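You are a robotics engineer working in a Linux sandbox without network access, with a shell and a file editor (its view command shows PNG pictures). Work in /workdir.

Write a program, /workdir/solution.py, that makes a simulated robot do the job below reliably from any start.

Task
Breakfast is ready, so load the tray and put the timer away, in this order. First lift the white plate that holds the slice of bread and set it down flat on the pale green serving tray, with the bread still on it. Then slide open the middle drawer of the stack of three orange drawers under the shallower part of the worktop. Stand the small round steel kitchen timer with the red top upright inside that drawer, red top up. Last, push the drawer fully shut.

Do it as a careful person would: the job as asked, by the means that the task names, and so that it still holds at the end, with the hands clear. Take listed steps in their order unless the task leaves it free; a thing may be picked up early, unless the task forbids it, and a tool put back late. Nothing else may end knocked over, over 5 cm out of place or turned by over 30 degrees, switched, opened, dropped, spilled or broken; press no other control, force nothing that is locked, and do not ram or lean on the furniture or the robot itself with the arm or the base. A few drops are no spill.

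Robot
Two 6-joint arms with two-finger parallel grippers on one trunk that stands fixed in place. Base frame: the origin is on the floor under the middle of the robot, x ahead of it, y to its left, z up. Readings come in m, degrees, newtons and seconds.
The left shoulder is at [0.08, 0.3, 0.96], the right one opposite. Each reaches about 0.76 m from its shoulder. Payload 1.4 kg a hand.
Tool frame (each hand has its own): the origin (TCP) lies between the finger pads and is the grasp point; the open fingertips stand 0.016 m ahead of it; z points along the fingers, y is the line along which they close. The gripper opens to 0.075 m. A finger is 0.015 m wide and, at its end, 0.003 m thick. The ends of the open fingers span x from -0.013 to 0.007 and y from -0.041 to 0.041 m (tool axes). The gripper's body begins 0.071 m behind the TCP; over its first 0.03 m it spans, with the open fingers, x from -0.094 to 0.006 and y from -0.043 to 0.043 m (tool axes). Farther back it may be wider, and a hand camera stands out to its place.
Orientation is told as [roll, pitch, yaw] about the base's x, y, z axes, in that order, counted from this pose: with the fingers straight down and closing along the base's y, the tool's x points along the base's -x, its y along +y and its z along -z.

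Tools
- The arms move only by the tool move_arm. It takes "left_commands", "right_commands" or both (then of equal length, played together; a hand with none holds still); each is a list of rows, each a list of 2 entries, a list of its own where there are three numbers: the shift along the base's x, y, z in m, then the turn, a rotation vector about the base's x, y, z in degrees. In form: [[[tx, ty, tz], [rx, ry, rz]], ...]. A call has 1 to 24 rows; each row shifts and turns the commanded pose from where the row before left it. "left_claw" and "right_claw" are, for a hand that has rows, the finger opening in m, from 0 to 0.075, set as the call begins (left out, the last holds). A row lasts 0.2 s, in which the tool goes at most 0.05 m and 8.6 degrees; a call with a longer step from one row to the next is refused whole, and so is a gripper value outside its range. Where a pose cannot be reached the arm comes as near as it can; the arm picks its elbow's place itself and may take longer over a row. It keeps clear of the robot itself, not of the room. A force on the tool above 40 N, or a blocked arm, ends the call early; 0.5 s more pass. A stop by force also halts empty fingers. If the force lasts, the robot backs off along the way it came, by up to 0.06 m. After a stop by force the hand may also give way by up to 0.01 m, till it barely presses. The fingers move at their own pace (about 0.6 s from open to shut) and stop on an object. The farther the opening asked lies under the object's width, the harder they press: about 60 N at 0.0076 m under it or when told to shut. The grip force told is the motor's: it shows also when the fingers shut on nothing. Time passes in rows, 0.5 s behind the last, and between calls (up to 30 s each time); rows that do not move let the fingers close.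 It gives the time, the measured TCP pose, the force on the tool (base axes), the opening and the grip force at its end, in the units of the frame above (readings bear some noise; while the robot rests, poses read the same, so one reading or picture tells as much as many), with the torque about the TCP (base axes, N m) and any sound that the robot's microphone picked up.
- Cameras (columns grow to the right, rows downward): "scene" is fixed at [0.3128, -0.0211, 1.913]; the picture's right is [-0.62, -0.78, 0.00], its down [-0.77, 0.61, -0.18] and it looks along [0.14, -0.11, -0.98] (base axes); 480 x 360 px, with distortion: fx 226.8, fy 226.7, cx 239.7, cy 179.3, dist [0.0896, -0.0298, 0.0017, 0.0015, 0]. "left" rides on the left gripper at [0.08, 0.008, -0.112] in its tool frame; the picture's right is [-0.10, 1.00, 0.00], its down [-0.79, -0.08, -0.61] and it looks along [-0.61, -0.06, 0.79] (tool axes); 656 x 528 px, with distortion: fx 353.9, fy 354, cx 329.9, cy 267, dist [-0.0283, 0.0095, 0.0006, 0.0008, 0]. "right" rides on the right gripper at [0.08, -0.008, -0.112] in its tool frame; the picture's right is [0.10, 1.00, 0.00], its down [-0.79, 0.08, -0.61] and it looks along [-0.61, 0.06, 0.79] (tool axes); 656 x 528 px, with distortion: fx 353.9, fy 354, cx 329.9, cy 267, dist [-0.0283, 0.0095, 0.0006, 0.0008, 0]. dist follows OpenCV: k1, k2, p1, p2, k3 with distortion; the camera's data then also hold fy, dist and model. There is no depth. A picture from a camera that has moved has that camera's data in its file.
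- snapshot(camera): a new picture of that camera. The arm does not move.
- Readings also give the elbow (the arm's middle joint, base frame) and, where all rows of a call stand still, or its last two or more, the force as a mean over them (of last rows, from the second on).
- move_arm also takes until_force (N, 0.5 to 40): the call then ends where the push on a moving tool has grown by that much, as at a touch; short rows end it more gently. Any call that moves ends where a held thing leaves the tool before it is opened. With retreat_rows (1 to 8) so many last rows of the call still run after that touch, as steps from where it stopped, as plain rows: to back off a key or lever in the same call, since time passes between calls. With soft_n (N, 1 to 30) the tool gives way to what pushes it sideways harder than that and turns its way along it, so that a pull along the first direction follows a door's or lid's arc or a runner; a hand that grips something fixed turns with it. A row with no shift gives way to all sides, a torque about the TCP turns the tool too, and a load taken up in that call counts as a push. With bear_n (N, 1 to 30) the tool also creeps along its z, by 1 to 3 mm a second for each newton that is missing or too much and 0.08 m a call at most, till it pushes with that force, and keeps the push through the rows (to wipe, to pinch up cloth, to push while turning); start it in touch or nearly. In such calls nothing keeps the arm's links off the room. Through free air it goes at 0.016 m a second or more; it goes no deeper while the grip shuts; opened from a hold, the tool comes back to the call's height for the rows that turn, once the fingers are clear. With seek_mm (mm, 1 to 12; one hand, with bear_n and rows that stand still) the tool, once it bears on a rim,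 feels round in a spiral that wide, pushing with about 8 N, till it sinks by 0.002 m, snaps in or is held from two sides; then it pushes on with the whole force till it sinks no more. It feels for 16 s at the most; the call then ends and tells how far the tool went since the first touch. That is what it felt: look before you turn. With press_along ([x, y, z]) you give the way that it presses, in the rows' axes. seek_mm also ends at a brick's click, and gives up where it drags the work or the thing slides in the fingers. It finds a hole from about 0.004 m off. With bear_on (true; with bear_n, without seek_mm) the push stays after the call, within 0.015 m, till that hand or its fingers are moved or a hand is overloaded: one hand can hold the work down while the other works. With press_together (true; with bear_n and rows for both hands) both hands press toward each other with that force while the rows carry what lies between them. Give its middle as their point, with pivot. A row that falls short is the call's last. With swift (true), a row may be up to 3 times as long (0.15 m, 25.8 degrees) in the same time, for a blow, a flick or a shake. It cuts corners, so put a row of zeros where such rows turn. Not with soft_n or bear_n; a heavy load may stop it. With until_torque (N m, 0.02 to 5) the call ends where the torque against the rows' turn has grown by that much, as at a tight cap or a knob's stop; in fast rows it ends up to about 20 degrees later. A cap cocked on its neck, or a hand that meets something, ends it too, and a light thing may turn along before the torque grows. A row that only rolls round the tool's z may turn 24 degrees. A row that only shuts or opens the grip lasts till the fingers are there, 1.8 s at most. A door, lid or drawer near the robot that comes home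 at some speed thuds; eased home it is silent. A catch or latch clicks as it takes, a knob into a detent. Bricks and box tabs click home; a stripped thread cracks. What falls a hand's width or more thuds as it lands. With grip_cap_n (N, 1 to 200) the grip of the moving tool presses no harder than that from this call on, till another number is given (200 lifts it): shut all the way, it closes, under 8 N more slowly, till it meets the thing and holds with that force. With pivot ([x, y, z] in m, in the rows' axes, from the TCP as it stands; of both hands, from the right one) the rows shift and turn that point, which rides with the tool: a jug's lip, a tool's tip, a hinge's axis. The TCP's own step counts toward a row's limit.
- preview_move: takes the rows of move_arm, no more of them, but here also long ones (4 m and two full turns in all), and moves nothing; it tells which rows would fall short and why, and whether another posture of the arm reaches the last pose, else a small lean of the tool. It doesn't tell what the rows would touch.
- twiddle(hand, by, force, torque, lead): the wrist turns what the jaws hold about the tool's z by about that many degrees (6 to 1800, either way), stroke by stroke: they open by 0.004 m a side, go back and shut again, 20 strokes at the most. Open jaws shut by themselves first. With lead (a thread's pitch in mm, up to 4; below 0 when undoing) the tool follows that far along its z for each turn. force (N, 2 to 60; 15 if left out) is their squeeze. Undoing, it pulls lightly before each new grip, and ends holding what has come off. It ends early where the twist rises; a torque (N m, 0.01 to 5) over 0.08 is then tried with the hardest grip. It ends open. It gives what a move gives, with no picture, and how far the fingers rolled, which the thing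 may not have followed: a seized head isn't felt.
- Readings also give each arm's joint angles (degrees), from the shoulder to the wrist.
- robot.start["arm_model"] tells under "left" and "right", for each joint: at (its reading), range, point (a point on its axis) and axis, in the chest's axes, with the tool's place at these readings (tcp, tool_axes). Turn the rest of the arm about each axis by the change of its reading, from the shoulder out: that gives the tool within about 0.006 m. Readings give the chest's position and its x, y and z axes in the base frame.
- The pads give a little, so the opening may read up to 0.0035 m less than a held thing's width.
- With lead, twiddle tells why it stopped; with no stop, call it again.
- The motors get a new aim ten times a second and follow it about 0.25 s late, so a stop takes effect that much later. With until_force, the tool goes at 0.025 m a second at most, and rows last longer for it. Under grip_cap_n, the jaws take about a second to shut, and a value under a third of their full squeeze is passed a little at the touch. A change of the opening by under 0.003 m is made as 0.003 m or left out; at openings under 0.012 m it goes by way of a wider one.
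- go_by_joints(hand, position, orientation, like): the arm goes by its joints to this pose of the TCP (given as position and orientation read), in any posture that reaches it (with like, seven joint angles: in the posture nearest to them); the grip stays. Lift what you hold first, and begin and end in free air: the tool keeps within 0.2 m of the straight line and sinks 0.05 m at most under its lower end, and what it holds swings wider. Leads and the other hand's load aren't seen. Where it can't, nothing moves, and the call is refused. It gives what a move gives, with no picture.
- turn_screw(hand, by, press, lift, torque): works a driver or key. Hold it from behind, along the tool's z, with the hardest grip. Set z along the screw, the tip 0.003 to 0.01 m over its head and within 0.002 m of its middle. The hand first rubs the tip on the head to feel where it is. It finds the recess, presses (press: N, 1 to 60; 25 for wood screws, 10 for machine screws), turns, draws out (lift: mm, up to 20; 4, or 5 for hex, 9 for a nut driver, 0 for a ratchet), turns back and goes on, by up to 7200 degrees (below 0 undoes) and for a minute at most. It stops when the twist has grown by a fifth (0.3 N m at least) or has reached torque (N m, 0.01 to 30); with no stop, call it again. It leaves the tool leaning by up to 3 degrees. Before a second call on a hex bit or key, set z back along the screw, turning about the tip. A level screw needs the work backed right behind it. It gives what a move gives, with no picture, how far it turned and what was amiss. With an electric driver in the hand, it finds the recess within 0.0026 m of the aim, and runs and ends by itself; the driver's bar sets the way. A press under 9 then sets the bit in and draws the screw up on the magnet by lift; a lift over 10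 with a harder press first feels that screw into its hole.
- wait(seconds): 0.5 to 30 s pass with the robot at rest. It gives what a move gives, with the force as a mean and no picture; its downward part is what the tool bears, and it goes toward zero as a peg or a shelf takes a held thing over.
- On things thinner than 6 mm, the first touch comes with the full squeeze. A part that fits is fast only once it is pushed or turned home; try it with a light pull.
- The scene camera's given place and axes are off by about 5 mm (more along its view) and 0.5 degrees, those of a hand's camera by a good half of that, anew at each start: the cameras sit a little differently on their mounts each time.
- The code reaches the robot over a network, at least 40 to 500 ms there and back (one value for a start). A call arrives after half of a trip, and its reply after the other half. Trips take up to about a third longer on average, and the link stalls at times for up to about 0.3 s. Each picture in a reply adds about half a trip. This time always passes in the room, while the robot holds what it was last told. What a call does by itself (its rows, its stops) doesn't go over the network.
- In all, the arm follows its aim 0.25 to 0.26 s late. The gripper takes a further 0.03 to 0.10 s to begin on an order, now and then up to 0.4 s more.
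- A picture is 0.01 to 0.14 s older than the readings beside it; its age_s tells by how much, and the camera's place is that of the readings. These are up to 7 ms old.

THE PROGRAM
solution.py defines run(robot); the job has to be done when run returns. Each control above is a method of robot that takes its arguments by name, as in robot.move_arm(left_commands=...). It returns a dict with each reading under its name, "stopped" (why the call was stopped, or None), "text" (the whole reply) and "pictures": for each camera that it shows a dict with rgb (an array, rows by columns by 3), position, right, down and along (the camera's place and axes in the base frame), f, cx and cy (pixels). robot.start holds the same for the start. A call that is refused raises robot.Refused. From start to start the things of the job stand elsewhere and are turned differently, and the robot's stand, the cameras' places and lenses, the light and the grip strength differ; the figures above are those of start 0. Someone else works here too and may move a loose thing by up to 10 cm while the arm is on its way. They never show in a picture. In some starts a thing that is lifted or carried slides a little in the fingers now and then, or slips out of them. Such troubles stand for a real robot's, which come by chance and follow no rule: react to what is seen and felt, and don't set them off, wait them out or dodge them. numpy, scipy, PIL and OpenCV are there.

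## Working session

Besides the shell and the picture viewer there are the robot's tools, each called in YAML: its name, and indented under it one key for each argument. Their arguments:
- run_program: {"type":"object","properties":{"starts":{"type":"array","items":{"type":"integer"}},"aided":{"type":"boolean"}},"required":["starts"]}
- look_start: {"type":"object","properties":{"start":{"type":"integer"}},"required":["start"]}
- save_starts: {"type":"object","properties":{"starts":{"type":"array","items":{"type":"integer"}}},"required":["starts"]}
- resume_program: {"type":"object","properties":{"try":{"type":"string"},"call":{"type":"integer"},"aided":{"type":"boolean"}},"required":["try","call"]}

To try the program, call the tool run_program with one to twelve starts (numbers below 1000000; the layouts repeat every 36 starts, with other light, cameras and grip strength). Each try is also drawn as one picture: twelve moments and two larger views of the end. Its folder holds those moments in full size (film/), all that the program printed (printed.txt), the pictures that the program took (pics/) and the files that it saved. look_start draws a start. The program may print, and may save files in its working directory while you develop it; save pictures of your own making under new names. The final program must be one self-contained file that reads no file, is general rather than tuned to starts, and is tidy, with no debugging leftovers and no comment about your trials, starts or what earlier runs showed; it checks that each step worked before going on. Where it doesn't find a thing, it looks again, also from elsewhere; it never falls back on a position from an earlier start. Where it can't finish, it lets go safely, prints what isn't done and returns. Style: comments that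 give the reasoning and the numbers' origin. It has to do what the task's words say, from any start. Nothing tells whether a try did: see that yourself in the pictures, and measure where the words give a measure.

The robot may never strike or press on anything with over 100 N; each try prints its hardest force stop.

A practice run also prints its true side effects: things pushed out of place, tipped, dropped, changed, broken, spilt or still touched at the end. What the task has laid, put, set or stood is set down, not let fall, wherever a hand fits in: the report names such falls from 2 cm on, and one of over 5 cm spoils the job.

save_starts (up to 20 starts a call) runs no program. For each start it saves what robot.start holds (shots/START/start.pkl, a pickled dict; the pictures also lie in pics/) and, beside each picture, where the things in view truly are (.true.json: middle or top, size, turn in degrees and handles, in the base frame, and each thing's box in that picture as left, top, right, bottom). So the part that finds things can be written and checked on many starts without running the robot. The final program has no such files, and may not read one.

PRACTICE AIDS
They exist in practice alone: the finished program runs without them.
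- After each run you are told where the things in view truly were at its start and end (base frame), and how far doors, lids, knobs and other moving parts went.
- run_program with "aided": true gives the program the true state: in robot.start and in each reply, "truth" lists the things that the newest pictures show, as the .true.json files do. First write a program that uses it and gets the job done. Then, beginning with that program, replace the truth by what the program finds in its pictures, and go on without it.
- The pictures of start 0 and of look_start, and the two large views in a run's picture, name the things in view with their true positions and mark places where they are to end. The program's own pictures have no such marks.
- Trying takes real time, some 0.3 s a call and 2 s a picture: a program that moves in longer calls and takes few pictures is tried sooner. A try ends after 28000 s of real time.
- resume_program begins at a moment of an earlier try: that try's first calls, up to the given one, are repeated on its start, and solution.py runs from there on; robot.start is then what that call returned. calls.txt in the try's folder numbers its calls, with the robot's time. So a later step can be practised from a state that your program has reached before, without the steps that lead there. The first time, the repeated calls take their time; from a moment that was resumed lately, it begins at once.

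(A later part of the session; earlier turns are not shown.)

```bash
cd /workdir/runs; grep -A40 "plan timer" 028_start1043/log.txt | cut -c1-200 | head -40; n=$(grep -E "\] grip 0.0[56]" 028_start1043/log.txt | head -1 | sed 's/\[\([0-9]*\)\].*/\1/'); awk -v n=$n '$1>=n-2 && $1<=n+16' 028_start1043/trace.txt | cut -c1-170; cat 028_start1043/printed.txt
```

```text
[113] plan timer (0.04, 0.0385, 'left', 26, -32.5352639177561, 17.84253971130489, array([0.4922, 0.3215, 0.452 ])) 
[113] travel left [-33.  47.  14.  93.   0.   0.] direct 
[118] cap [0.4958 0.0368 0.9723] [0.4548 0.0518 1.0256] 53.1634 | [0.495, 0.04, 0.931] tilt 0
[120] cap [0.4961 0.0378 0.9711] [0.471  0.0531 0.9995] 57.5541 | [0.495, 0.04, 0.931] tilt 0
[122] cap [0.4982 0.0375 0.9698] [0.48   0.0483 0.9682] 59.88 | [0.495, 0.04, 0.931] tilt 0
[123] round [ 0.6368 -0.4947  2.5428] 60.2354 | [0.495, 0.04, 0.931] tilt 0
[124] grip 0.061 [0.4994 0.0365 0.9369] | [0.496, 0.041, 0.931] tilt 0
[125] carry 0.061 [0.4997 0.0367 0.9675] [-0.1985 -0.4324 -0.0799 -0.425   0.1822 -0.1823] | [0.496, 0.041, 0.962] tilt 0
[126] carry 0.0614 [0.493  0.322  0.9679] [-0.1051 -0.4324  0.412  -0.7274 -0.2517 -0.1349] | [0.488, 0.315, 0.925] tilt 9
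[131] carry 0.0614 [0.5108 0.3242 0.5102] [-0.0175  4.9211  1.7188  6.2771 -4.2019 -1.43  ] | [0.511, 0.317, 0.472] tilt 9
[133] floor [0.5172 0.3243 0.5101] | [0.517, 0.317, 0.472] tilt 9
[135] STOP stopped in row 2 (left hand): the force on the tool passed its limit at 40 N (the readings are from after the stop); the commanded 
[135] let go [0.4604 0.3151 0.4711] | [0.52, 0.318, 0.47] tilt 0
[137] cap None | [0.504, 0.314, 0.47] tilt 0
[138] travel left [ 80. -25. 125.  45.   0.   0.] direct 
[140] locate timer [0.4188 0.1681] 0.58 
[140] plan timer (0.04, 0.0385, 'left', 26, -20.191621985298028, 17.84253971130489, array([0.4922, 0.3215, 0.452 ])) 
[140] travel left [-20.   4.  80.  71.   0.  -0.] direct 
[143] cap None [0.3793 0.1835 1.0258] 94.3795 | [0.503, 0.314, 0.47] tilt 0
[145] travel left [ 80. -25. 125.  45.   0.   0.] direct 
[147] locate timer [0.4188 0.1682] 0.58 
[147] plan timer (0.04, 0.0385, 'left', 26, -20.16357319733584, 17.84253971130489, array([0.4922, 0.3215, 0.452 ])) 
[147] travel left [-20.   4.  80.  71.   0.   0.] direct 
[150] cap None [0.38   0.1843 1.0282] 94.6313 | [0.503, 0.314, 0.47] tilt 0
[152] travel left [ 80. -25. 125.  45.   0.   0.] direct 
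[154] locate timer [0.4187 0.1683] 0.58 
[154] plan timer (0.04, 0.0385, 'left', 26, -20.157320434831593, 17.84253971130489, array([0.4922, 0.3215, 0.452 ])) 
[154] travel left [-20.   4.  80.  71.   0.  -0.] direct 
[157] cap None [0.3792 0.1831 1.0284] 94.6545 | [0.503, 0.314, 0.47] tilt 0
[159] travel left [ 80. -25. 125.  45.   0.   0.] direct 
[161] locate timer [0.4187 0.1679] 0.57 
[161] plan timer (0.04, 0.0385, 'left', 26, -20.22212118971976, 17.84253971130489, array([0.4922, 0.3215, 0.452 ])) 
[161] travel left [-20.   4.  80.  71.  -0.  -0.] direct 
[164] cap None [0.3792 0.1832 1.0286] 93.8792 | [0.503, 0.314, 0.47] tilt 0
[166] travel left [ 80. -25. 125.  45.   0.   0.] direct 
[168] locate timer [0.4188 0.1691] 0.57 
[168] plan timer (0.04, 0.0385, 'left', 26, -20.045278578086194, 17.84253971130489, array([0.4922, 0.3215, 0.452 ])) 
[168] travel left [-20.   3.  80.  71.  -0.   0.] direct 
[171] cap None [0.3792 0.1851 1.026 ] 94.9512 | [0.503, 0.314, 0.47] tilt 0
[173] travel left [ 80. -25. 125.  45.   0.   0.] direct 
123 move_arm left 7 t 211.9 p [0.4988, 0.037, 0.9363] q [30.8, 40.9, 0.0, 60.3, 52.6, 89.2, -1.5] F [-6.1, 3.6, -1.1] w 0.0751
124 move_arm left 3 t 213.4 p [0.4994, 0.0365, 0.9369] q [30.8, 40.8, 0.0, 60.2, 52.4, 89.1, -1.5] F [2.3, -2.3, 4.1] w 0.061
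125 move_arm left 4 t 214.9 p [0.4997, 0.0367, 0.9675] q [30.8, 42.2, 0.0, 50.7, 60.7, 89.1, -1.6] F [-2.1, 1.7, -2.0] w 0.061
126 move_arm left 17 t 219.1 p [0.493, 0.322, 0.9679] q [-1.5, 21.7, 0.0, 82.4, 50.8, 97.5, 14.8] F [-8.5, 0.8, -5.4] w 0.0614
127 move_arm left 24 t 224.6 p [0.4942, 0.3233, 0.5209] q [-2.0, 82.9, 0.0, 90.7, -19.2, 96.6, 14.6] F [-4.3, -0.2, 4.4] w 0.0616
128 move_arm left 2 t 225.7 p [0.5097, 0.325, 0.5147] q [-1.9, 85.3, 0.0, 86.7, -19.6, 97.2, 14.6] F [-4.0, 0.0, 8.5] w 0.0616
129 move_arm left 4 t 227.2 p [0.5147, 0.3237, 0.5122] q [-1.2, 86.3, 0.0, 85.2, -19.6, 98.6, 14.3] F [-4.5, 0.6, 17.1] w 0.0614
130 move_arm left 4 t 228.7 p [0.5142, 0.3272, 0.5114] q [-1.8, 86.3, 0.0, 86.3, -22.0, 98.2, 13.9] F [1.3, -0.9, 15.7] w 0.0614
131 move_arm left 4 t 230.2 p [0.5108, 0.3242, 0.5102] q [-1.5, 86.3, 0.0, 86.6, -21.7, 98.0, 14.0] F [-1.3, -0.4, 19.1] w 0.0614
132 move_arm left 3 t 231.5 p [0.5142, 0.3244, 0.5103] q [-1.5, 86.6, 0.0, 85.3, -20.2, 98.0, 14.1] F [-1.8, 0.3, 21.4] w 0.0614
133 move_arm left 3 t 232.9 p [0.5172, 0.3243, 0.5101] q [-1.4, 86.8, 0.0, 85.5, -22.0, 98.3, 14.0] F [-0.7, 1.2, 21.4] w 0.0614
134 move_arm left 3 t 234.1 p [0.5228, 0.3269, 0.5102] q [-2.3, 87.7, 0.0, 79.2, -12.6, 96.5, 14.4] F [-0.2, 0.8, 16.9] w 0.0614
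135 move_arm left 3 t 235.2 p [0.4604, 0.3151, 0.4711] q [-2.4, 92.2, 0.0, 81.1, -10.0, 93.4, 15.5] F [0.5, 0.0, 0.7] w 0.0751
136 move_arm left 14 t 238.7 p [0.4254, 0.3051, 0.5529] q [-1.3, 74.0, 0.0, 98.8, -3.1, 92.9, 15.8] F [2.7, 1.0, -4.1] w 0.0751
138 move_arm left 11 t 241.8 p [0.4338, 0.3065, 0.7547] q [-1.6, 38.0, 0.0, 107.8, 23.3, 92.9, 16.2] F [4.9, 0.0, -4.3] w 0.0751
139 move_arm left 16 t 245.8 p [0.1023, 0.5601, 0.9958] q [-81.1, -25.2, 0.0, 124.8, 44.8, 89.2, -1.1] F [1.7, 1.9, 1.8] w 0.0751
Not done: timer in the drawer, drawer shut (the timer did not get into the drawer).
```

View /workdir/runs/028_start1043/film.png

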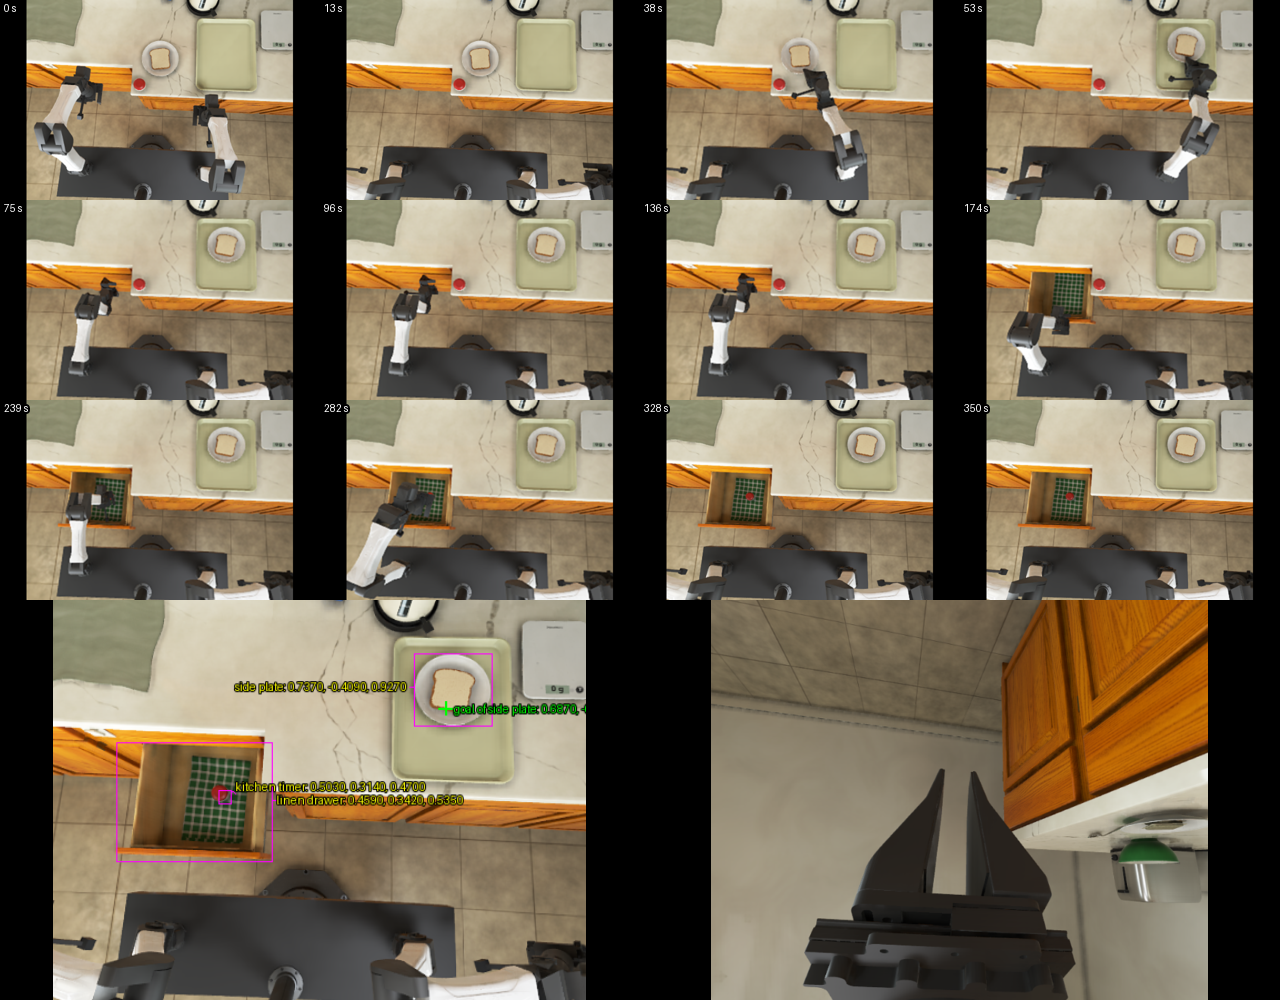

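```bash
cd /workdir/runs; grep -A14 "plan timer" 028_start1010/log.txt | cut -c1-170 | head -14; n=$(grep -E "\] grip 0.0[56]" 028_start1010/log.txt | head -1 | sed 's/\[\([0-9]*\)\].*/\1/'); awk -v n=$n '$1>=n+3 && $1<=n+22' 028_start1010/trace.txt | cut -c1-170; echo; awk '$1>=129 && $1<=147' 028_start1021/trace.txt | cut -c1-170
```

```text
[123] plan timer (0.04, 0.03940150769093074, 'left', 42, -25.76767661681005, 5.451048311897612, array([0.5875, 0.3503, 0.452 ])) 
[123] travel left [-26.  31.  53.  53.  -0.   0.] direct 
[126] cap [0.5994 0.0346 0.9728] [0.5354 0.0727 1.0105] 68.7426 | [0.595, 0.04, 0.931] tilt 0
[128] cap [0.5978 0.0317 0.971 ] [0.5602 0.0546 0.9905] 62.4905 | [0.595, 0.04, 0.931] tilt 0
[130] cap [0.6064 0.0266 0.9709] [0.5718 0.0449 0.9649] 59.4821 | [0.595, 0.04, 0.931] tilt 0
[131] round [-2.589   0.0992  1.3906] 44.0432 | [0.595, 0.04, 0.931] tilt 0
[132] grip 0.0596 [0.604  0.027  0.9364] | [0.593, 0.037, 0.931] tilt 0
[136] carry 0.0593 [0.603  0.0301 0.9771] [ 0.1634  0.1794 -2.3447  0.4576 -0.3454  0.2587] | [0.59, 0.038, 0.97] tilt 2
[139] carry 0.0593 [0.5908 0.3479 0.9691] [ 0.2031  0.0553 -1.2468  0.7569  0.1727  0.0335] | [0.577, 0.348, 0.964] tilt 3
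[141] carry 0.0593 [0.586  0.3552 0.4996] [-0.1138  0.3184 -1.8027  1.0476 -0.5826  0.206 ] | [0.575, 0.351, 0.495] tilt 2
[147] floor [0.5929 0.3553 0.4858] | [0.581, 0.353, 0.481] tilt 3
[149] let go [0.5926 0.3537 0.4802] | [0.579, 0.346, 0.47] tilt 0
[151] cap None | [0.579, 0.346, 0.47] tilt 0
[152] travel left [ 80. -25. 125.  45.   0.   0.] direct 
135 move_arm left 3 t 229.1 p [0.6003, 0.0265, 0.9462] q [26.8, 56.6, 0.0, 34.6, 49.3, 90.2, 0.8] F [-7.9, 3.6, -4.8] w 0.0593
136 move_arm left 4 t 230.6 p [0.603, 0.0301, 0.9771] q [26.7, 55.8, 0.0, 30.3, 52.0, 91.3, 0.5] F [-2.3, 0.7, -2.8] w 0.0593
137 move_arm left 19 t 235.2 p [0.5938, 0.35, 0.9721] q [-5.4, 29.9, 0.0, 76.5, 30.5, 89.7, -0.4] F [-7.1, -0.8, -3.6] w 0.0593
138 move_arm left 3 t 236.4 p [0.5884, 0.3524, 0.9737] q [-5.6, 29.3, 0.0, 76.7, 31.6, 90.2, 0.4] F [5.9, 2.3, 0.0] w 0.0593
139 move_arm left 3 t 237.7 p [0.5908, 0.3479, 0.9691] q [-5.3, 29.5, 0.0, 77.6, 30.1, 89.6, -0.1] F [4.5, 0.8, 1.3] w 0.0593
140 move_arm left 24 t 243.3 p [0.5851, 0.3541, 0.5171] q [-5.7, 92.4, 0.0, 73.8, -27.9, 90.6, 0.1] F [-4.5, -0.9, 4.2] w 0.0593
141 move_arm left 2 t 244.3 p [0.586, 0.3552, 0.4996] q [-5.8, 96.5, 0.0, 69.2, -27.7, 90.7, 0.1] F [-7.8, -1.3, 6.6] w 0.0593
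142 move_arm left 3 t 245.6 p [0.5875, 0.355, 0.497] q [-5.7, 97.2, 0.0, 68.1, -27.3, 90.7, 0.2] F [-3.9, -0.2, 2.9] w 0.0593
143 move_arm left 3 t 246.8 p [0.5902, 0.3532, 0.495] q [-5.6, 98.1, 0.0, 66.6, -26.9, 90.6, 0.1] F [2.3, 0.3, -3.8] w 0.0593
144 move_arm left 3 t 248.1 p [0.5841, 0.3546, 0.4875] q [-5.8, 99.0, 0.0, 66.5, -27.2, 90.5, 0.1] F [-2.2, -0.4, 2.5] w 0.0593
145 move_arm left 3 t 249.4 p [0.5921, 0.3546, 0.4884] q [-5.7, 99.9, 0.0, 64.3, -26.8, 90.5, 0.2] F [-4.2, -0.5, 3.8] w 0.0593
146 move_arm left 3 t 250.6 p [0.5845, 0.355, 0.4803] q [-5.8, 100.9, 0.0, 64.3, -26.9, 90.6, 0.3] F [-2.3, -0.4, 2.1] w 0.0593
147 move_arm left 3 t 251.9 p [0.5929, 0.3553, 0.4858] q [-5.7, 100.8, 0.0, 63.2, -26.7, 90.6, -0.2] F [-4.3, -0.2, 2.1] w 0.0593
148 move_arm left 3 t 253.2 p [0.5908, 0.3531, 0.479] q [-5.9, 102.0, 0.0, 60.4, -23.3, 89.2, -0.6] F [-2.4, -0.5, 0.8] w 0.0593
149 move_arm left 3 t 254.6 p [0.5926, 0.3537, 0.4802] q [-6.0, 102.0, 0.0, 60.3, -23.6, 89.0, -1.0] F [-3.1, -0.7, 2.7] w 0.075
150 move_arm left 10 t 257.3 p [0.5828, 0.3536, 0.5701] q [-6.0, 80.9, 0.0, 85.2, -28.1, 89.2, -0.6] F [4.1, 0.3, -4.8] w 0.075
152 move_arm left 10 t 260.2 p [0.5916, 0.3471, 0.8016] q [-5.2, 42.6, 0.0, 96.1, -0.8, 89.6, -0.3] F [0.0, 0.8, -3.2] w 0.075
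153 move_arm left 21 t 265.1 p [0.1043, 0.5556, 0.9978] q [-79.9, -26.3, 0.0, 125.2, 45.3, 90.6, 0.8] F [1.4, 1.9, 2.5] w 0.075

129 move_arm left 1 t 265.1 p [0.5444, 0.1857, 0.4979] q [6.5, 96.3, 0.0, 78.6, -38.7, 62.7, -26.0] F [-4.4, 1.2, 4.5] w 0.0593
130 move_arm left 3 t 266.6 p [0.5455, 0.1853, 0.4974] q [6.5, 96.6, 0.0, 78.3, -38.7, 62.7, -26.0] F [-2.8, 1.0, 3.3] w 0.0593
131 move_arm left 3 t 268.2 p [0.5455, 0.1862, 0.493] q [6.4, 97.6, 0.0, 77.2, -38.6, 62.7, -26.1] F [-3.3, 0.2, 3.8] w 0.0593
132 move_arm left 3 t 269.9 p [0.5447, 0.1839, 0.4903] q [6.6, 98.1, 0.0, 76.2, -37.8, 62.7, -25.5] F [-4.0, 1.2, 4.2] w 0.0593
133 move_arm left 3 t 271.4 p [0.5486, 0.186, 0.4895] q [6.4, 98.7, 0.0, 75.4, -38.4, 62.7, -25.9] F [-0.5, -0.5, 0.7] w 0.0593
134 move_arm left 3 t 273.0 p [0.5457, 0.1844, 0.4857] q [6.6, 99.3, 0.0, 75.0, -38.1, 62.8, -26.1] F [-4.7, 0.9, 2.6] w 0.0593
135 move_arm left 3 t 274.5 p [0.5478, 0.1853, 0.4839] q [6.3, 100.0, 0.0, 73.9, -37.9, 62.3, -26.0] F [-5.5, -0.5, 5.6] w 0.0593
136 move_arm left 3 t 276.0 p [0.5465, 0.1831, 0.4796] q [6.7, 100.9, 0.0, 73.0, -38.0, 62.6, -25.8] F [-3.7, 0.6, 3.7] w 0.0593
137 move_arm left 3 t 277.5 p [0.5465, 0.1861, 0.477] q [6.4, 101.4, 0.0, 72.3, -37.5, 62.6, -25.9] F [-3.8, -0.3, 6.6] w 0.0593
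138 move_arm left 3 t 279.1 p [0.5467, 0.1835, 0.4748] q [6.7, 102.2, 0.0, 71.6, -38.0, 62.6, -25.9] F [-2.1, 1.1, 3.2] w 0.0593
139 move_arm left 3 t 280.7 p [0.5456, 0.1867, 0.4702] q [6.4, 103.0, 0.0, 70.8, -37.6, 62.8, -26.1] F [-3.1, 0.2, 3.8] w 0.0593
140 move_arm left 3 t 282.3 p [0.5458, 0.1832, 0.4677] q [6.7, 103.6, 0.0, 69.6, -37.0, 62.6, -26.0] F [-2.1, 0.2, 1.6] w 0.0593
141 move_arm left 3 t 283.8 p [0.548, 0.186, 0.4651] q [6.4, 104.4, 0.0, 68.2, -36.4, 62.8, -25.9] F [-2.8, 0.9, 3.0] w 0.0593
142 move_arm left 3 t 285.4 p [0.5478, 0.1838, 0.4631] q [6.6, 105.1, 0.0, 67.6, -36.9, 62.8, -25.8] F [-4.6, 1.1, 5.6] w 0.0593
143 move_arm left 3 t 287.0 p [0.5466, 0.1863, 0.4584] q [6.4, 106.0, 0.0, 66.6, -36.3, 62.8, -26.1] F [-2.3, 0.6, 3.4] w 0.0593
144 move_arm left 3 t 288.5 p [0.5469, 0.1837, 0.4569] q [6.6, 106.5, 0.0, 65.7, -36.2, 62.4, -25.8] F [-5.0, -0.1, 6.0] w 0.0593
145 move_arm left 3 t 290.2 p [0.5511, 0.1849, 0.4572] q [6.4, 107.1, 0.0, 64.7, -36.6, 62.5, -25.8] F [-4.2, 0.1, 4.0] w 0.0593
146 move_arm left 3 t 291.8 p [0.5502, 0.1831, 0.4556] q [6.6, 107.2, 0.0, 64.0, -35.1, 62.7, -25.3] F [-5.1, 0.8, 6.0] w 0.0593
147 move_arm left 3 t 293.5 p [0.5511, 0.1838, 0.4561] q [6.5, 107.2, 0.0, 63.8, -34.8, 62.7, -25.3] F [-1.3, -0.2, 0.2] w 0.075
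```

```bash
cd /workdir/runs; sed -n '/plan drawer/,$p' 028_start1013/log.txt | cut -c1-170 | head -70; cat ../dev/side.py; ls 028_start1013/pics | tail -30 | tr '\n' ' '
```

```text
[37] plan drawer ('left', 0.24900000000000003, -90) 0.0344 
[37] pull 0.37 20 
[37] travel left [ -1.  80.  94. -56.  -0.  90.] direct 
[47] front [0.1577 0.2518 0.654 ] [-20.5, -1.4, 10.7] [-0.0, 0.0]
[65] slit [0.1788 0.2537 0.6823] 0.021 [-21.3, -1.0, 10.8] [0.0, -0.0]
[66] top [0.1771 0.253  0.6813] [4.7, 0.2, -0.3] [0.0001, -0.0]
[67] STOP stopped in row 17 (left hand): the force on the tool passed its limit at 48 N (the readings are from after the stop); the commande 
[67] lever 45 [0.1759 0.2522 0.682 ] [-7.6, -1.0, 0.9] [0.0007, -0.0]
[68] lever 58 [0.1746 0.2526 0.6805] [-0.6, -0.4, 3.7] [0.001, -0.0]
[69] STOP stopped in row 4 (left hand): the force on the tool passed its limit at 40 N (the readings are from after the stop); the commanded 
[69] lever 58 [0.1755 0.2524 0.6823] [-0.8, -1.1, 0.5] [0.0006, -0.0]
[70] STOP stopped in row 8 (left hand): the force on the tool passed its limit at 43 N (the readings are from after the stop); the commanded 
[70] lever 45 [0.1747 0.2517 0.6825] [-3.9, -0.7, 1.3] [0.0009, 0.0]
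[71] lever 50 [0.1732 0.2516 0.6799] [-7.0, -4.0, 0.7] [0.0016, -0.0]
[72] lever 45 [0.0864 0.2492 0.6295] [2.8, 0.1, -3.5] [0.0076, -0.0]
[73] stood [0.0952 0.2499 0.628 ] [-5.0, 0.0, 3.8] [0.0076, -0.0]
[74] deep [0.0905 0.2501 0.6492] [3.0, 0.0, -3.2] [0.0076, -0.0]
[75] out [-0.0194  0.2511  0.6215] 0.0387 4.5 [4.5, 1.1, -2.7] [0.0076, -0.0]
[76] out [-0.1611  0.2475  0.6488] -0.1513 0.0 [1.7, -0.1, -2.9] [0.0076, -0.0]
[77] out [-0.2023  0.2474  0.648 ] -0.1913 0.0 [0.8, -1.6, 3.1] [0.0076, -0.0]
[79] squeeze 0.0152 0.0 0.3836 [0.0076, -0.0]
[81] travel left [ 80. -25. 125.  45.   0.   0.] direct 
[83] travel left [ -1.  15. 152.  -7.  -0.  91.] direct 
[89] half shut [0.096  0.2461 0.6636] [0.0076, -0.0]
[93] before [-0.0172  0.2522  0.6615] [0.0076, -0.0]
[95] pushed [0.1313 0.2512 0.6617] [0.0076, -0.0]
[119] front [0.1583 0.2501 0.6589] [-26.5, -2.9, 15.0] [-0.0, -0.0]
[136] slit [0.1781 0.2516 0.6825] 0.0198 [-16.7, -0.3, 10.9] [0.0, -0.0]
[137] top [0.1767 0.2475 0.6806] [2.1, 1.0, 4.0] [0.0, -0.0]
[138] STOP stopped in row 15 (left hand): the force on the tool passed its limit at 49 N (the readings are from after the stop); the commande 
[138] lever 45 [0.1762 0.2511 0.6822] [-3.7, -0.1, -0.1] [0.0006, 0.0]
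[139] lever 58 [0.1749 0.2489 0.6803] [-3.8, 0.0, 6.9] [0.0009, 0.0]
[140] STOP stopped in row 4 (left hand): the force on the tool passed its limit at 40 N (the readings are from after the stop); the commanded 
[140] lever 58 [0.1766 0.2513 0.6824] [-2.6, -1.0, 1.3] [0.0, 0.0]
[141] STOP stopped in row 9 (left hand): the force on the tool passed its limit at 40 N (the readings are from after the stop); the commanded 
[141] lever 45 [0.176  0.2507 0.6818] [-1.7, 0.5, 0.2] [0.0031, -0.0]
[142] lever 50 [0.1734 0.249  0.6794] [1.7, -0.2, 0.3] [0.0053, -0.0]
[143] lever 45 [0.1212 0.2473 0.6791] [4.9, -0.1, -1.2] [0.0567, -0.0]
[144] stood [0.1323 0.246  0.6769] [-6.1, 0.8, 2.2] [0.0567, -0.0]
[145] deep [0.1333 0.246  0.656 ] [-10.1, 0.5, 4.7] [0.0567, -0.0]
[146] out [0.0342 0.247  0.6501] 0.0387 4.5 [8.8, -1.2, -1.2] [0.1472, -0.0]
[147] out [-0.1693  0.2466  0.6466] -0.1513 3.9992 [3.5, -2.4, -1.9] [0.3511, -0.0]
[148] out [-0.1968  0.2483  0.6514] -0.1913 1.9924 [4.2, -0.7, -0.2] [0.3781, -0.0]
[150] squeeze 0.0359 58.0 0.3831 [0.3782, -0.0]
[152] travel left [ 80. -25. 125.  45.   0.   0.] direct 
[155] locate timer [0.6057 0.0332] 0.73 
[155] plan timer (0.04, 0.03371241542331813, 'left', 46, -26.054530991134502, 18.659961612533287, array([0.6047, 0.3348, 0.452 ])) 
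[155] travel left [-26.  29.  60.  45.  -0.   0.] direct 
[161] cap [0.5937 0.0391 0.9589] [0.5422 0.0636 1.0072] 73.9744 | [0.595, 0.04, 0.931] tilt 0
[163] cap [0.5968 0.042  0.96  ] [0.5498 0.0615 0.9729] 78.8849 | [0.595, 0.04, 0.931] tilt 0
[165] cap None [0.5719 0.0531 0.9515] 73.507 | [0.595, 0.04, 0.931] tilt 0
[167] travel left [ 80. -25. 125.  45.   0.   0.] direct 
[170] locate timer [0.6058 0.0333] 0.73 
[170] plan timer (0.04, 0.03371241542331813, 'left', 46, -26.041245650904354, 18.659961612533287, array([0.6047, 0.3348, 0.452 ])) 
[170] travel left [-26.  29.  60.  45.  -0.  -0.] direct 
[175] cap [0.5943 0.0389 0.9592] [0.5401 0.0624 1.0046] 74.3512 | [0.595, 0.04, 0.931] tilt 0
[177] cap [0.5969 0.0422 0.9602] [0.5512 0.0643 0.9722] 77.9571 | [0.595, 0.04, 0.931] tilt 0
[179] cap None [0.5699 0.0526 0.9525] 73.9461 | [0.595, 0.04, 0.931] tilt 0
[181] travel left [ 80. -25. 125.  45.   0.   0.] direct 
[184] locate timer [0.6058 0.0342] 0.73 
[184] plan timer (0.04, 0.03371241542331813, 'left', 46, -25.971379873308937, 18.659961612533287, array([0.6047, 0.3348, 0.452 ])) 
[184] travel left [-26.  29.  60.  45.  -0.   0.] direct 
[188] cap [0.5948 0.0394 0.9593] [0.5419 0.0666 1.0059] 72.9786 | [0.595, 0.04, 0.931] tilt 0
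[190] cap [0.597  0.0421 0.9602] [0.55   0.0621 0.9708] 78.807 | [0.595, 0.04, 0.931] tilt 0
[192] cap None [0.5703 0.0565 0.9511] 74.0055 | [0.595, 0.04, 0.931] tilt 0
[194] travel left [ 80. -25. 125.  45.   0.   0.] direct 
[197] locate timer [0.6059 0.0331] 0.73 
[197] plan timer (0.04, 0.03371241542331813, 'left', 46, -26.05486257790065, 18.659961612533287, array([0.6047, 0.3348, 0.452 ])) 
[197] travel left [-26.  29.  60.  45.   0.  -0.] direct 
[201] cap [0.5956 0.0423 0.9594] [0.5445 0.0665 1.006 ] 72.6341 | [0.595, 0.04, 0.931] tilt 0
import sys,glob
from PIL import Image,ImageDraw
# side.py run cols scale rot pattern...
r,cols,sc,rot=sys.argv[1],int(sys.argv[2]),float(sys.argv[3]),int(sys.argv[4])
d=glob.glob('/workdir/runs/%s_*'%r)[0] if '_' not in r else '/workdir/runs/'+r
fs=[f for p in sys.argv[5:] for f in sorted(glob.glob(d+'/pics/'+p+'.png')) if '000_' not in f]
ims=[]
for f in fs:
    a=Image.open(f).convert('RGB')
    if 'scene' not in f: a=a.rotate(rot,expand=True); a=a.resize((int(a.width*sc),int(a.height*sc)),Image.LANCZOS)
    ImageDraw.Draw(a).text((3,3),f.split('/')[-1],fill=(0,255,255)); ims.append(a)
w=max(a.width for a in ims); h=max(a.height for a in ims)
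W=Image.new('RGB',(w*cols,h*((len(ims)+cols-1)//cols)))
for i,a in enumerate(ims): W.paste(a,(w*(i%cols),h*(i//cols)))
W.save('/workdir/pics/t.png')
220_left.json 220_left.png 222_left.json 222_left.png 224_left.json 224_left.png 230_scene.json 230_scene.png 234_left.json 234_left.png 236_left.json 236_left.png 238_left.json 238_left.png 243_scene.json 243_scene.png 248_left.json 248_left.png 250_left.json 250_left.png 252_left.json 252_left.png 258_scene.json 258_scene.png 262_left.json 262_left.png 264_left.json 264_left.png 266_left.json 266_left.png 
```

```bash
cd /workdir/runs; for d in 02[3-8]_*; do grep -E "\] (front|slit|top|lever|stood|STOP)" $d/log.txt | awk -v d=$d '/front/{fr=$3} /slit/{s=$0} /\] top/{n=0; printf "\n%s slit %s | ", d, s; } /lever/{match($0,/\[[-0-9.]+, [-0-9.]+\]$/); printf "%s ", substr($0,RSTART+1,6)} /STOP/{printf "S "}' | cut -c1-190; done | grep -v '^$'; grep -o '"linen drawer".\{0,400\}' ../shots/0/pics/*scene.true.json 2>/dev/null | head -2
```

```text
026_start0 slit [70] slit [0.2039 0.2497 0.6808] 0.0213 [-11.9, 1.0, 7.7] [0.0, -0.0] | 0.0102 0.0108 0.0107 0.0126 0.016, 0.0561 
026_start0 slit [141] slit [0.204  0.2489 0.6829] 0.0215 [-14.4, 1.7, 8.1] [0.0, -0.0] | 0.0066 0.0065 0.0066 0.0125 0.0149 0.0516 
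026_start0 slit [211] slit [0.2046 0.2436 0.6804] 0.022 [-22.8, 1.7, 13.4] [0.0, -0.0] | 0.0102 0.0105 0.0107 0.0125 0.0146 0.0516 
026_start0 slit [280] slit [0.2037 0.2484 0.6829] 0.0211 [-16.0, 2.1, 10.4] [0.0, -0.0] | 0.0098 0.0101 0.0102 0.0127 0.0152 0.0548 
026_start0 slit [348] slit [0.2033 0.2486 0.6834] 0.0205 [-7.8, 0.2, 1.4] [0.0, -0.0] | 0.0107 0.0111 0.0112 0.0154 0.02,  0.0593 
026_start20 slit [66] slit [0.1917 0.2474 0.6853] 0.0214 [-13.9, 1.6, 8.5] [0.0, 0.0] | 0.0093 0.0094 0.0094 0.0127 0.0141 0.0565 
026_start20 slit [136] slit [0.1922 0.2476 0.687 ] 0.021 [-11.6, 1.0, 7.1] [0.0, -0.0] | 0.0096 0.0097 0.0097 0.0128 0.0148 0.0569 
026_start20 slit [215] slit [0.1918 0.2445 0.6865] 0.0209 [-10.4, 0.6, 7.5] [0.0, -0.0] | 0.01,  0.0101 0.0102 0.0129 0.0154 0.0579 
026_start20 slit [277] slit [0.1767 0.2472 0.6985] 0.0303 [0.4, 0.6, 2.5] [0.0237, -0.0] | 0.0237 0.0246 0.0246 0.0247 0.0354 0.0799 
026_start4 slit [72] slit [0.1862 0.2494 0.6916] 0.0216 [-15.4, 3.9, 9.3] [0.0, -0.0] | 0.0113 0.0114 0.0114 0.0135 0.0181 0.0606 
026_start4 slit [159] slit [0.1859 0.2495 0.6925] 0.021 [-10.5, 2.0, 5.8] [0.0, -0.0] | 0.0114 0.0118 0.0118 0.0134 0.0173 0.06,  
S S 
S S 
027_start1010 slit [74] slit [0.1902 0.2504 0.7006] 0.0212 [-0.3, -0.4, 0.0] [0.0001, -0.0] | 0.0135 0.0139 0.0139 0.0185 0.0285 0.0801 S 
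027_start1010 slit [143] slit [0.1905 0.2495 0.7007] 0.0206 [-0.4, -0.4, -0.3] [0.0, -0.0] | 0.0131 0.0137 0.0137 0.0181 0.0275 0.0809 
027_start1010 slit [213] slit [0.1907 0.248  0.6983] 0.0254 [-14.4, -1.1, 8.7] [0.0043, -0.0] | 0.0136 0.014, 0.0142 0.0179 0.0256 0.0787 
027_start1010 slit [281] slit [0.1895 0.2487 0.7005] 0.02 [-11.4, -0.5, 4.8] [-0.0, -0.0] | 0.0071 0.0065 0.0065 0.0147 0.0223 0.0784 
027_start1010 slit [351] slit [0.19   0.247  0.6999] 0.0202 [-15.7, -0.8, 7.3] [-0.0, -0.0] | 0.0087 0.0083 S 0.0082 0.0178 0.0241 0.0784 
027_start1011 slit [78] slit [0.1859 0.1268 0.693 ] 0.0218 [-9.5, 0.3, 6.0] [0.0, 0.0] | 0.0096 0.0097 0.0098 0.0132 0.0134 0.0657 
S 
027_start1039 slit [75] slit [0.1807 0.2491 0.6933] 0.0214 [-21.2, 1.0, 10.2] [0.0, 0.0] | 0.0114 0.0118 0.0118 0.0154 0.0231 0.077, 
027_start1039 slit [146] slit [0.1807 0.2471 0.694 ] 0.021 [-19.1, 1.3, 9.4] [0.0, -0.0] | 0.0117 0.0126 0.0123 0.015, 0.023, 0.0767 S 
027_start4 slit [74] slit [0.1856 0.2465 0.6922] 0.0215 [-9.9, 2.7, 7.1] [0.0, -0.0] | 0.0114 0.0115 0.0114 0.0133 0.017, 0.0692 
S S S S S 
028_start1010 slit [104] slit [0.1889 0.2506 0.6997] 0.0204 [-18.2, -0.1, 8.7] [-0.0, -0.0] | 0.0087 0.0081 0.0081 0.0153 0.022, 0.0768 
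028_start1013 slit [65] slit [0.1788 0.2537 0.6823] 0.021 [-21.3, -1.0, 10.8] [0.0, -0.0] | S 0.0007 0.001, S 0.0006 S 0.0009 0.0016 0.0076 
028_start1013 slit [136] slit [0.1781 0.2516 0.6825] 0.0198 [-16.7, -0.3, 10.9] [0.0, -0.0] | S 0.0006 0.0009 S 0.0, 0 S 0.0031 0.0053 0.0567 
028_start1021 slit [94] slit [0.2015 0.2479 0.6743] 0.0215 [-17.1, 2.1, 11.3] [0.0, -0.0] | 0.0093 0.0097 0.0097 0.0115 0.0132 0.0606 
S S S S S S S 
028_start1043 slit [94] slit [0.1829 0.2501 0.7018] 0.0201 [-11.5, -0.5, 7.6] [-0.0, -0.0] | 0.0068 0.0063 0.0062 0.0136 0.0183 0.0674 S 
"linen drawer", "centre": [0.863, 0.192, 0.535], "handles": [[0.678, 0.192, 0.692]], "moves": "slides", "axis": [-1.0, 0.0, 0.0], "now": 0.0, "shut_open": [0.0, 0.4], "box": [130, 168, 207, 221]}, {"name": "kitchen timer", "centre": [0.545, -0.11, 0.931], "size": [0.062, 0.062, 0.034], "yaw": -90.0, "tilt": 0, "foot_top_z": [0.914, 0.948], "box": [216, 168, 230, 175]}, {"name": "dial", "centre": [0.545, -0.11, grep: 023_start0/log.txt: No such file or directory
grep: 024_start0/log.txt: No such file or directory
grep: 025_start0/log.txt: No such file or directory
```

```bash
cd /workdir/dev; python3 side.py 028_start1013 3 0.6 0 161_left 163_left 165_left
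```

```text
Traceback (most recent call last):
  File "/workdir/dev/side.py", line 12, in <module>
    w=max(a.width for a in ims); h=max(a.height for a in ims)
ValueError: max() iterable argument is empty
```

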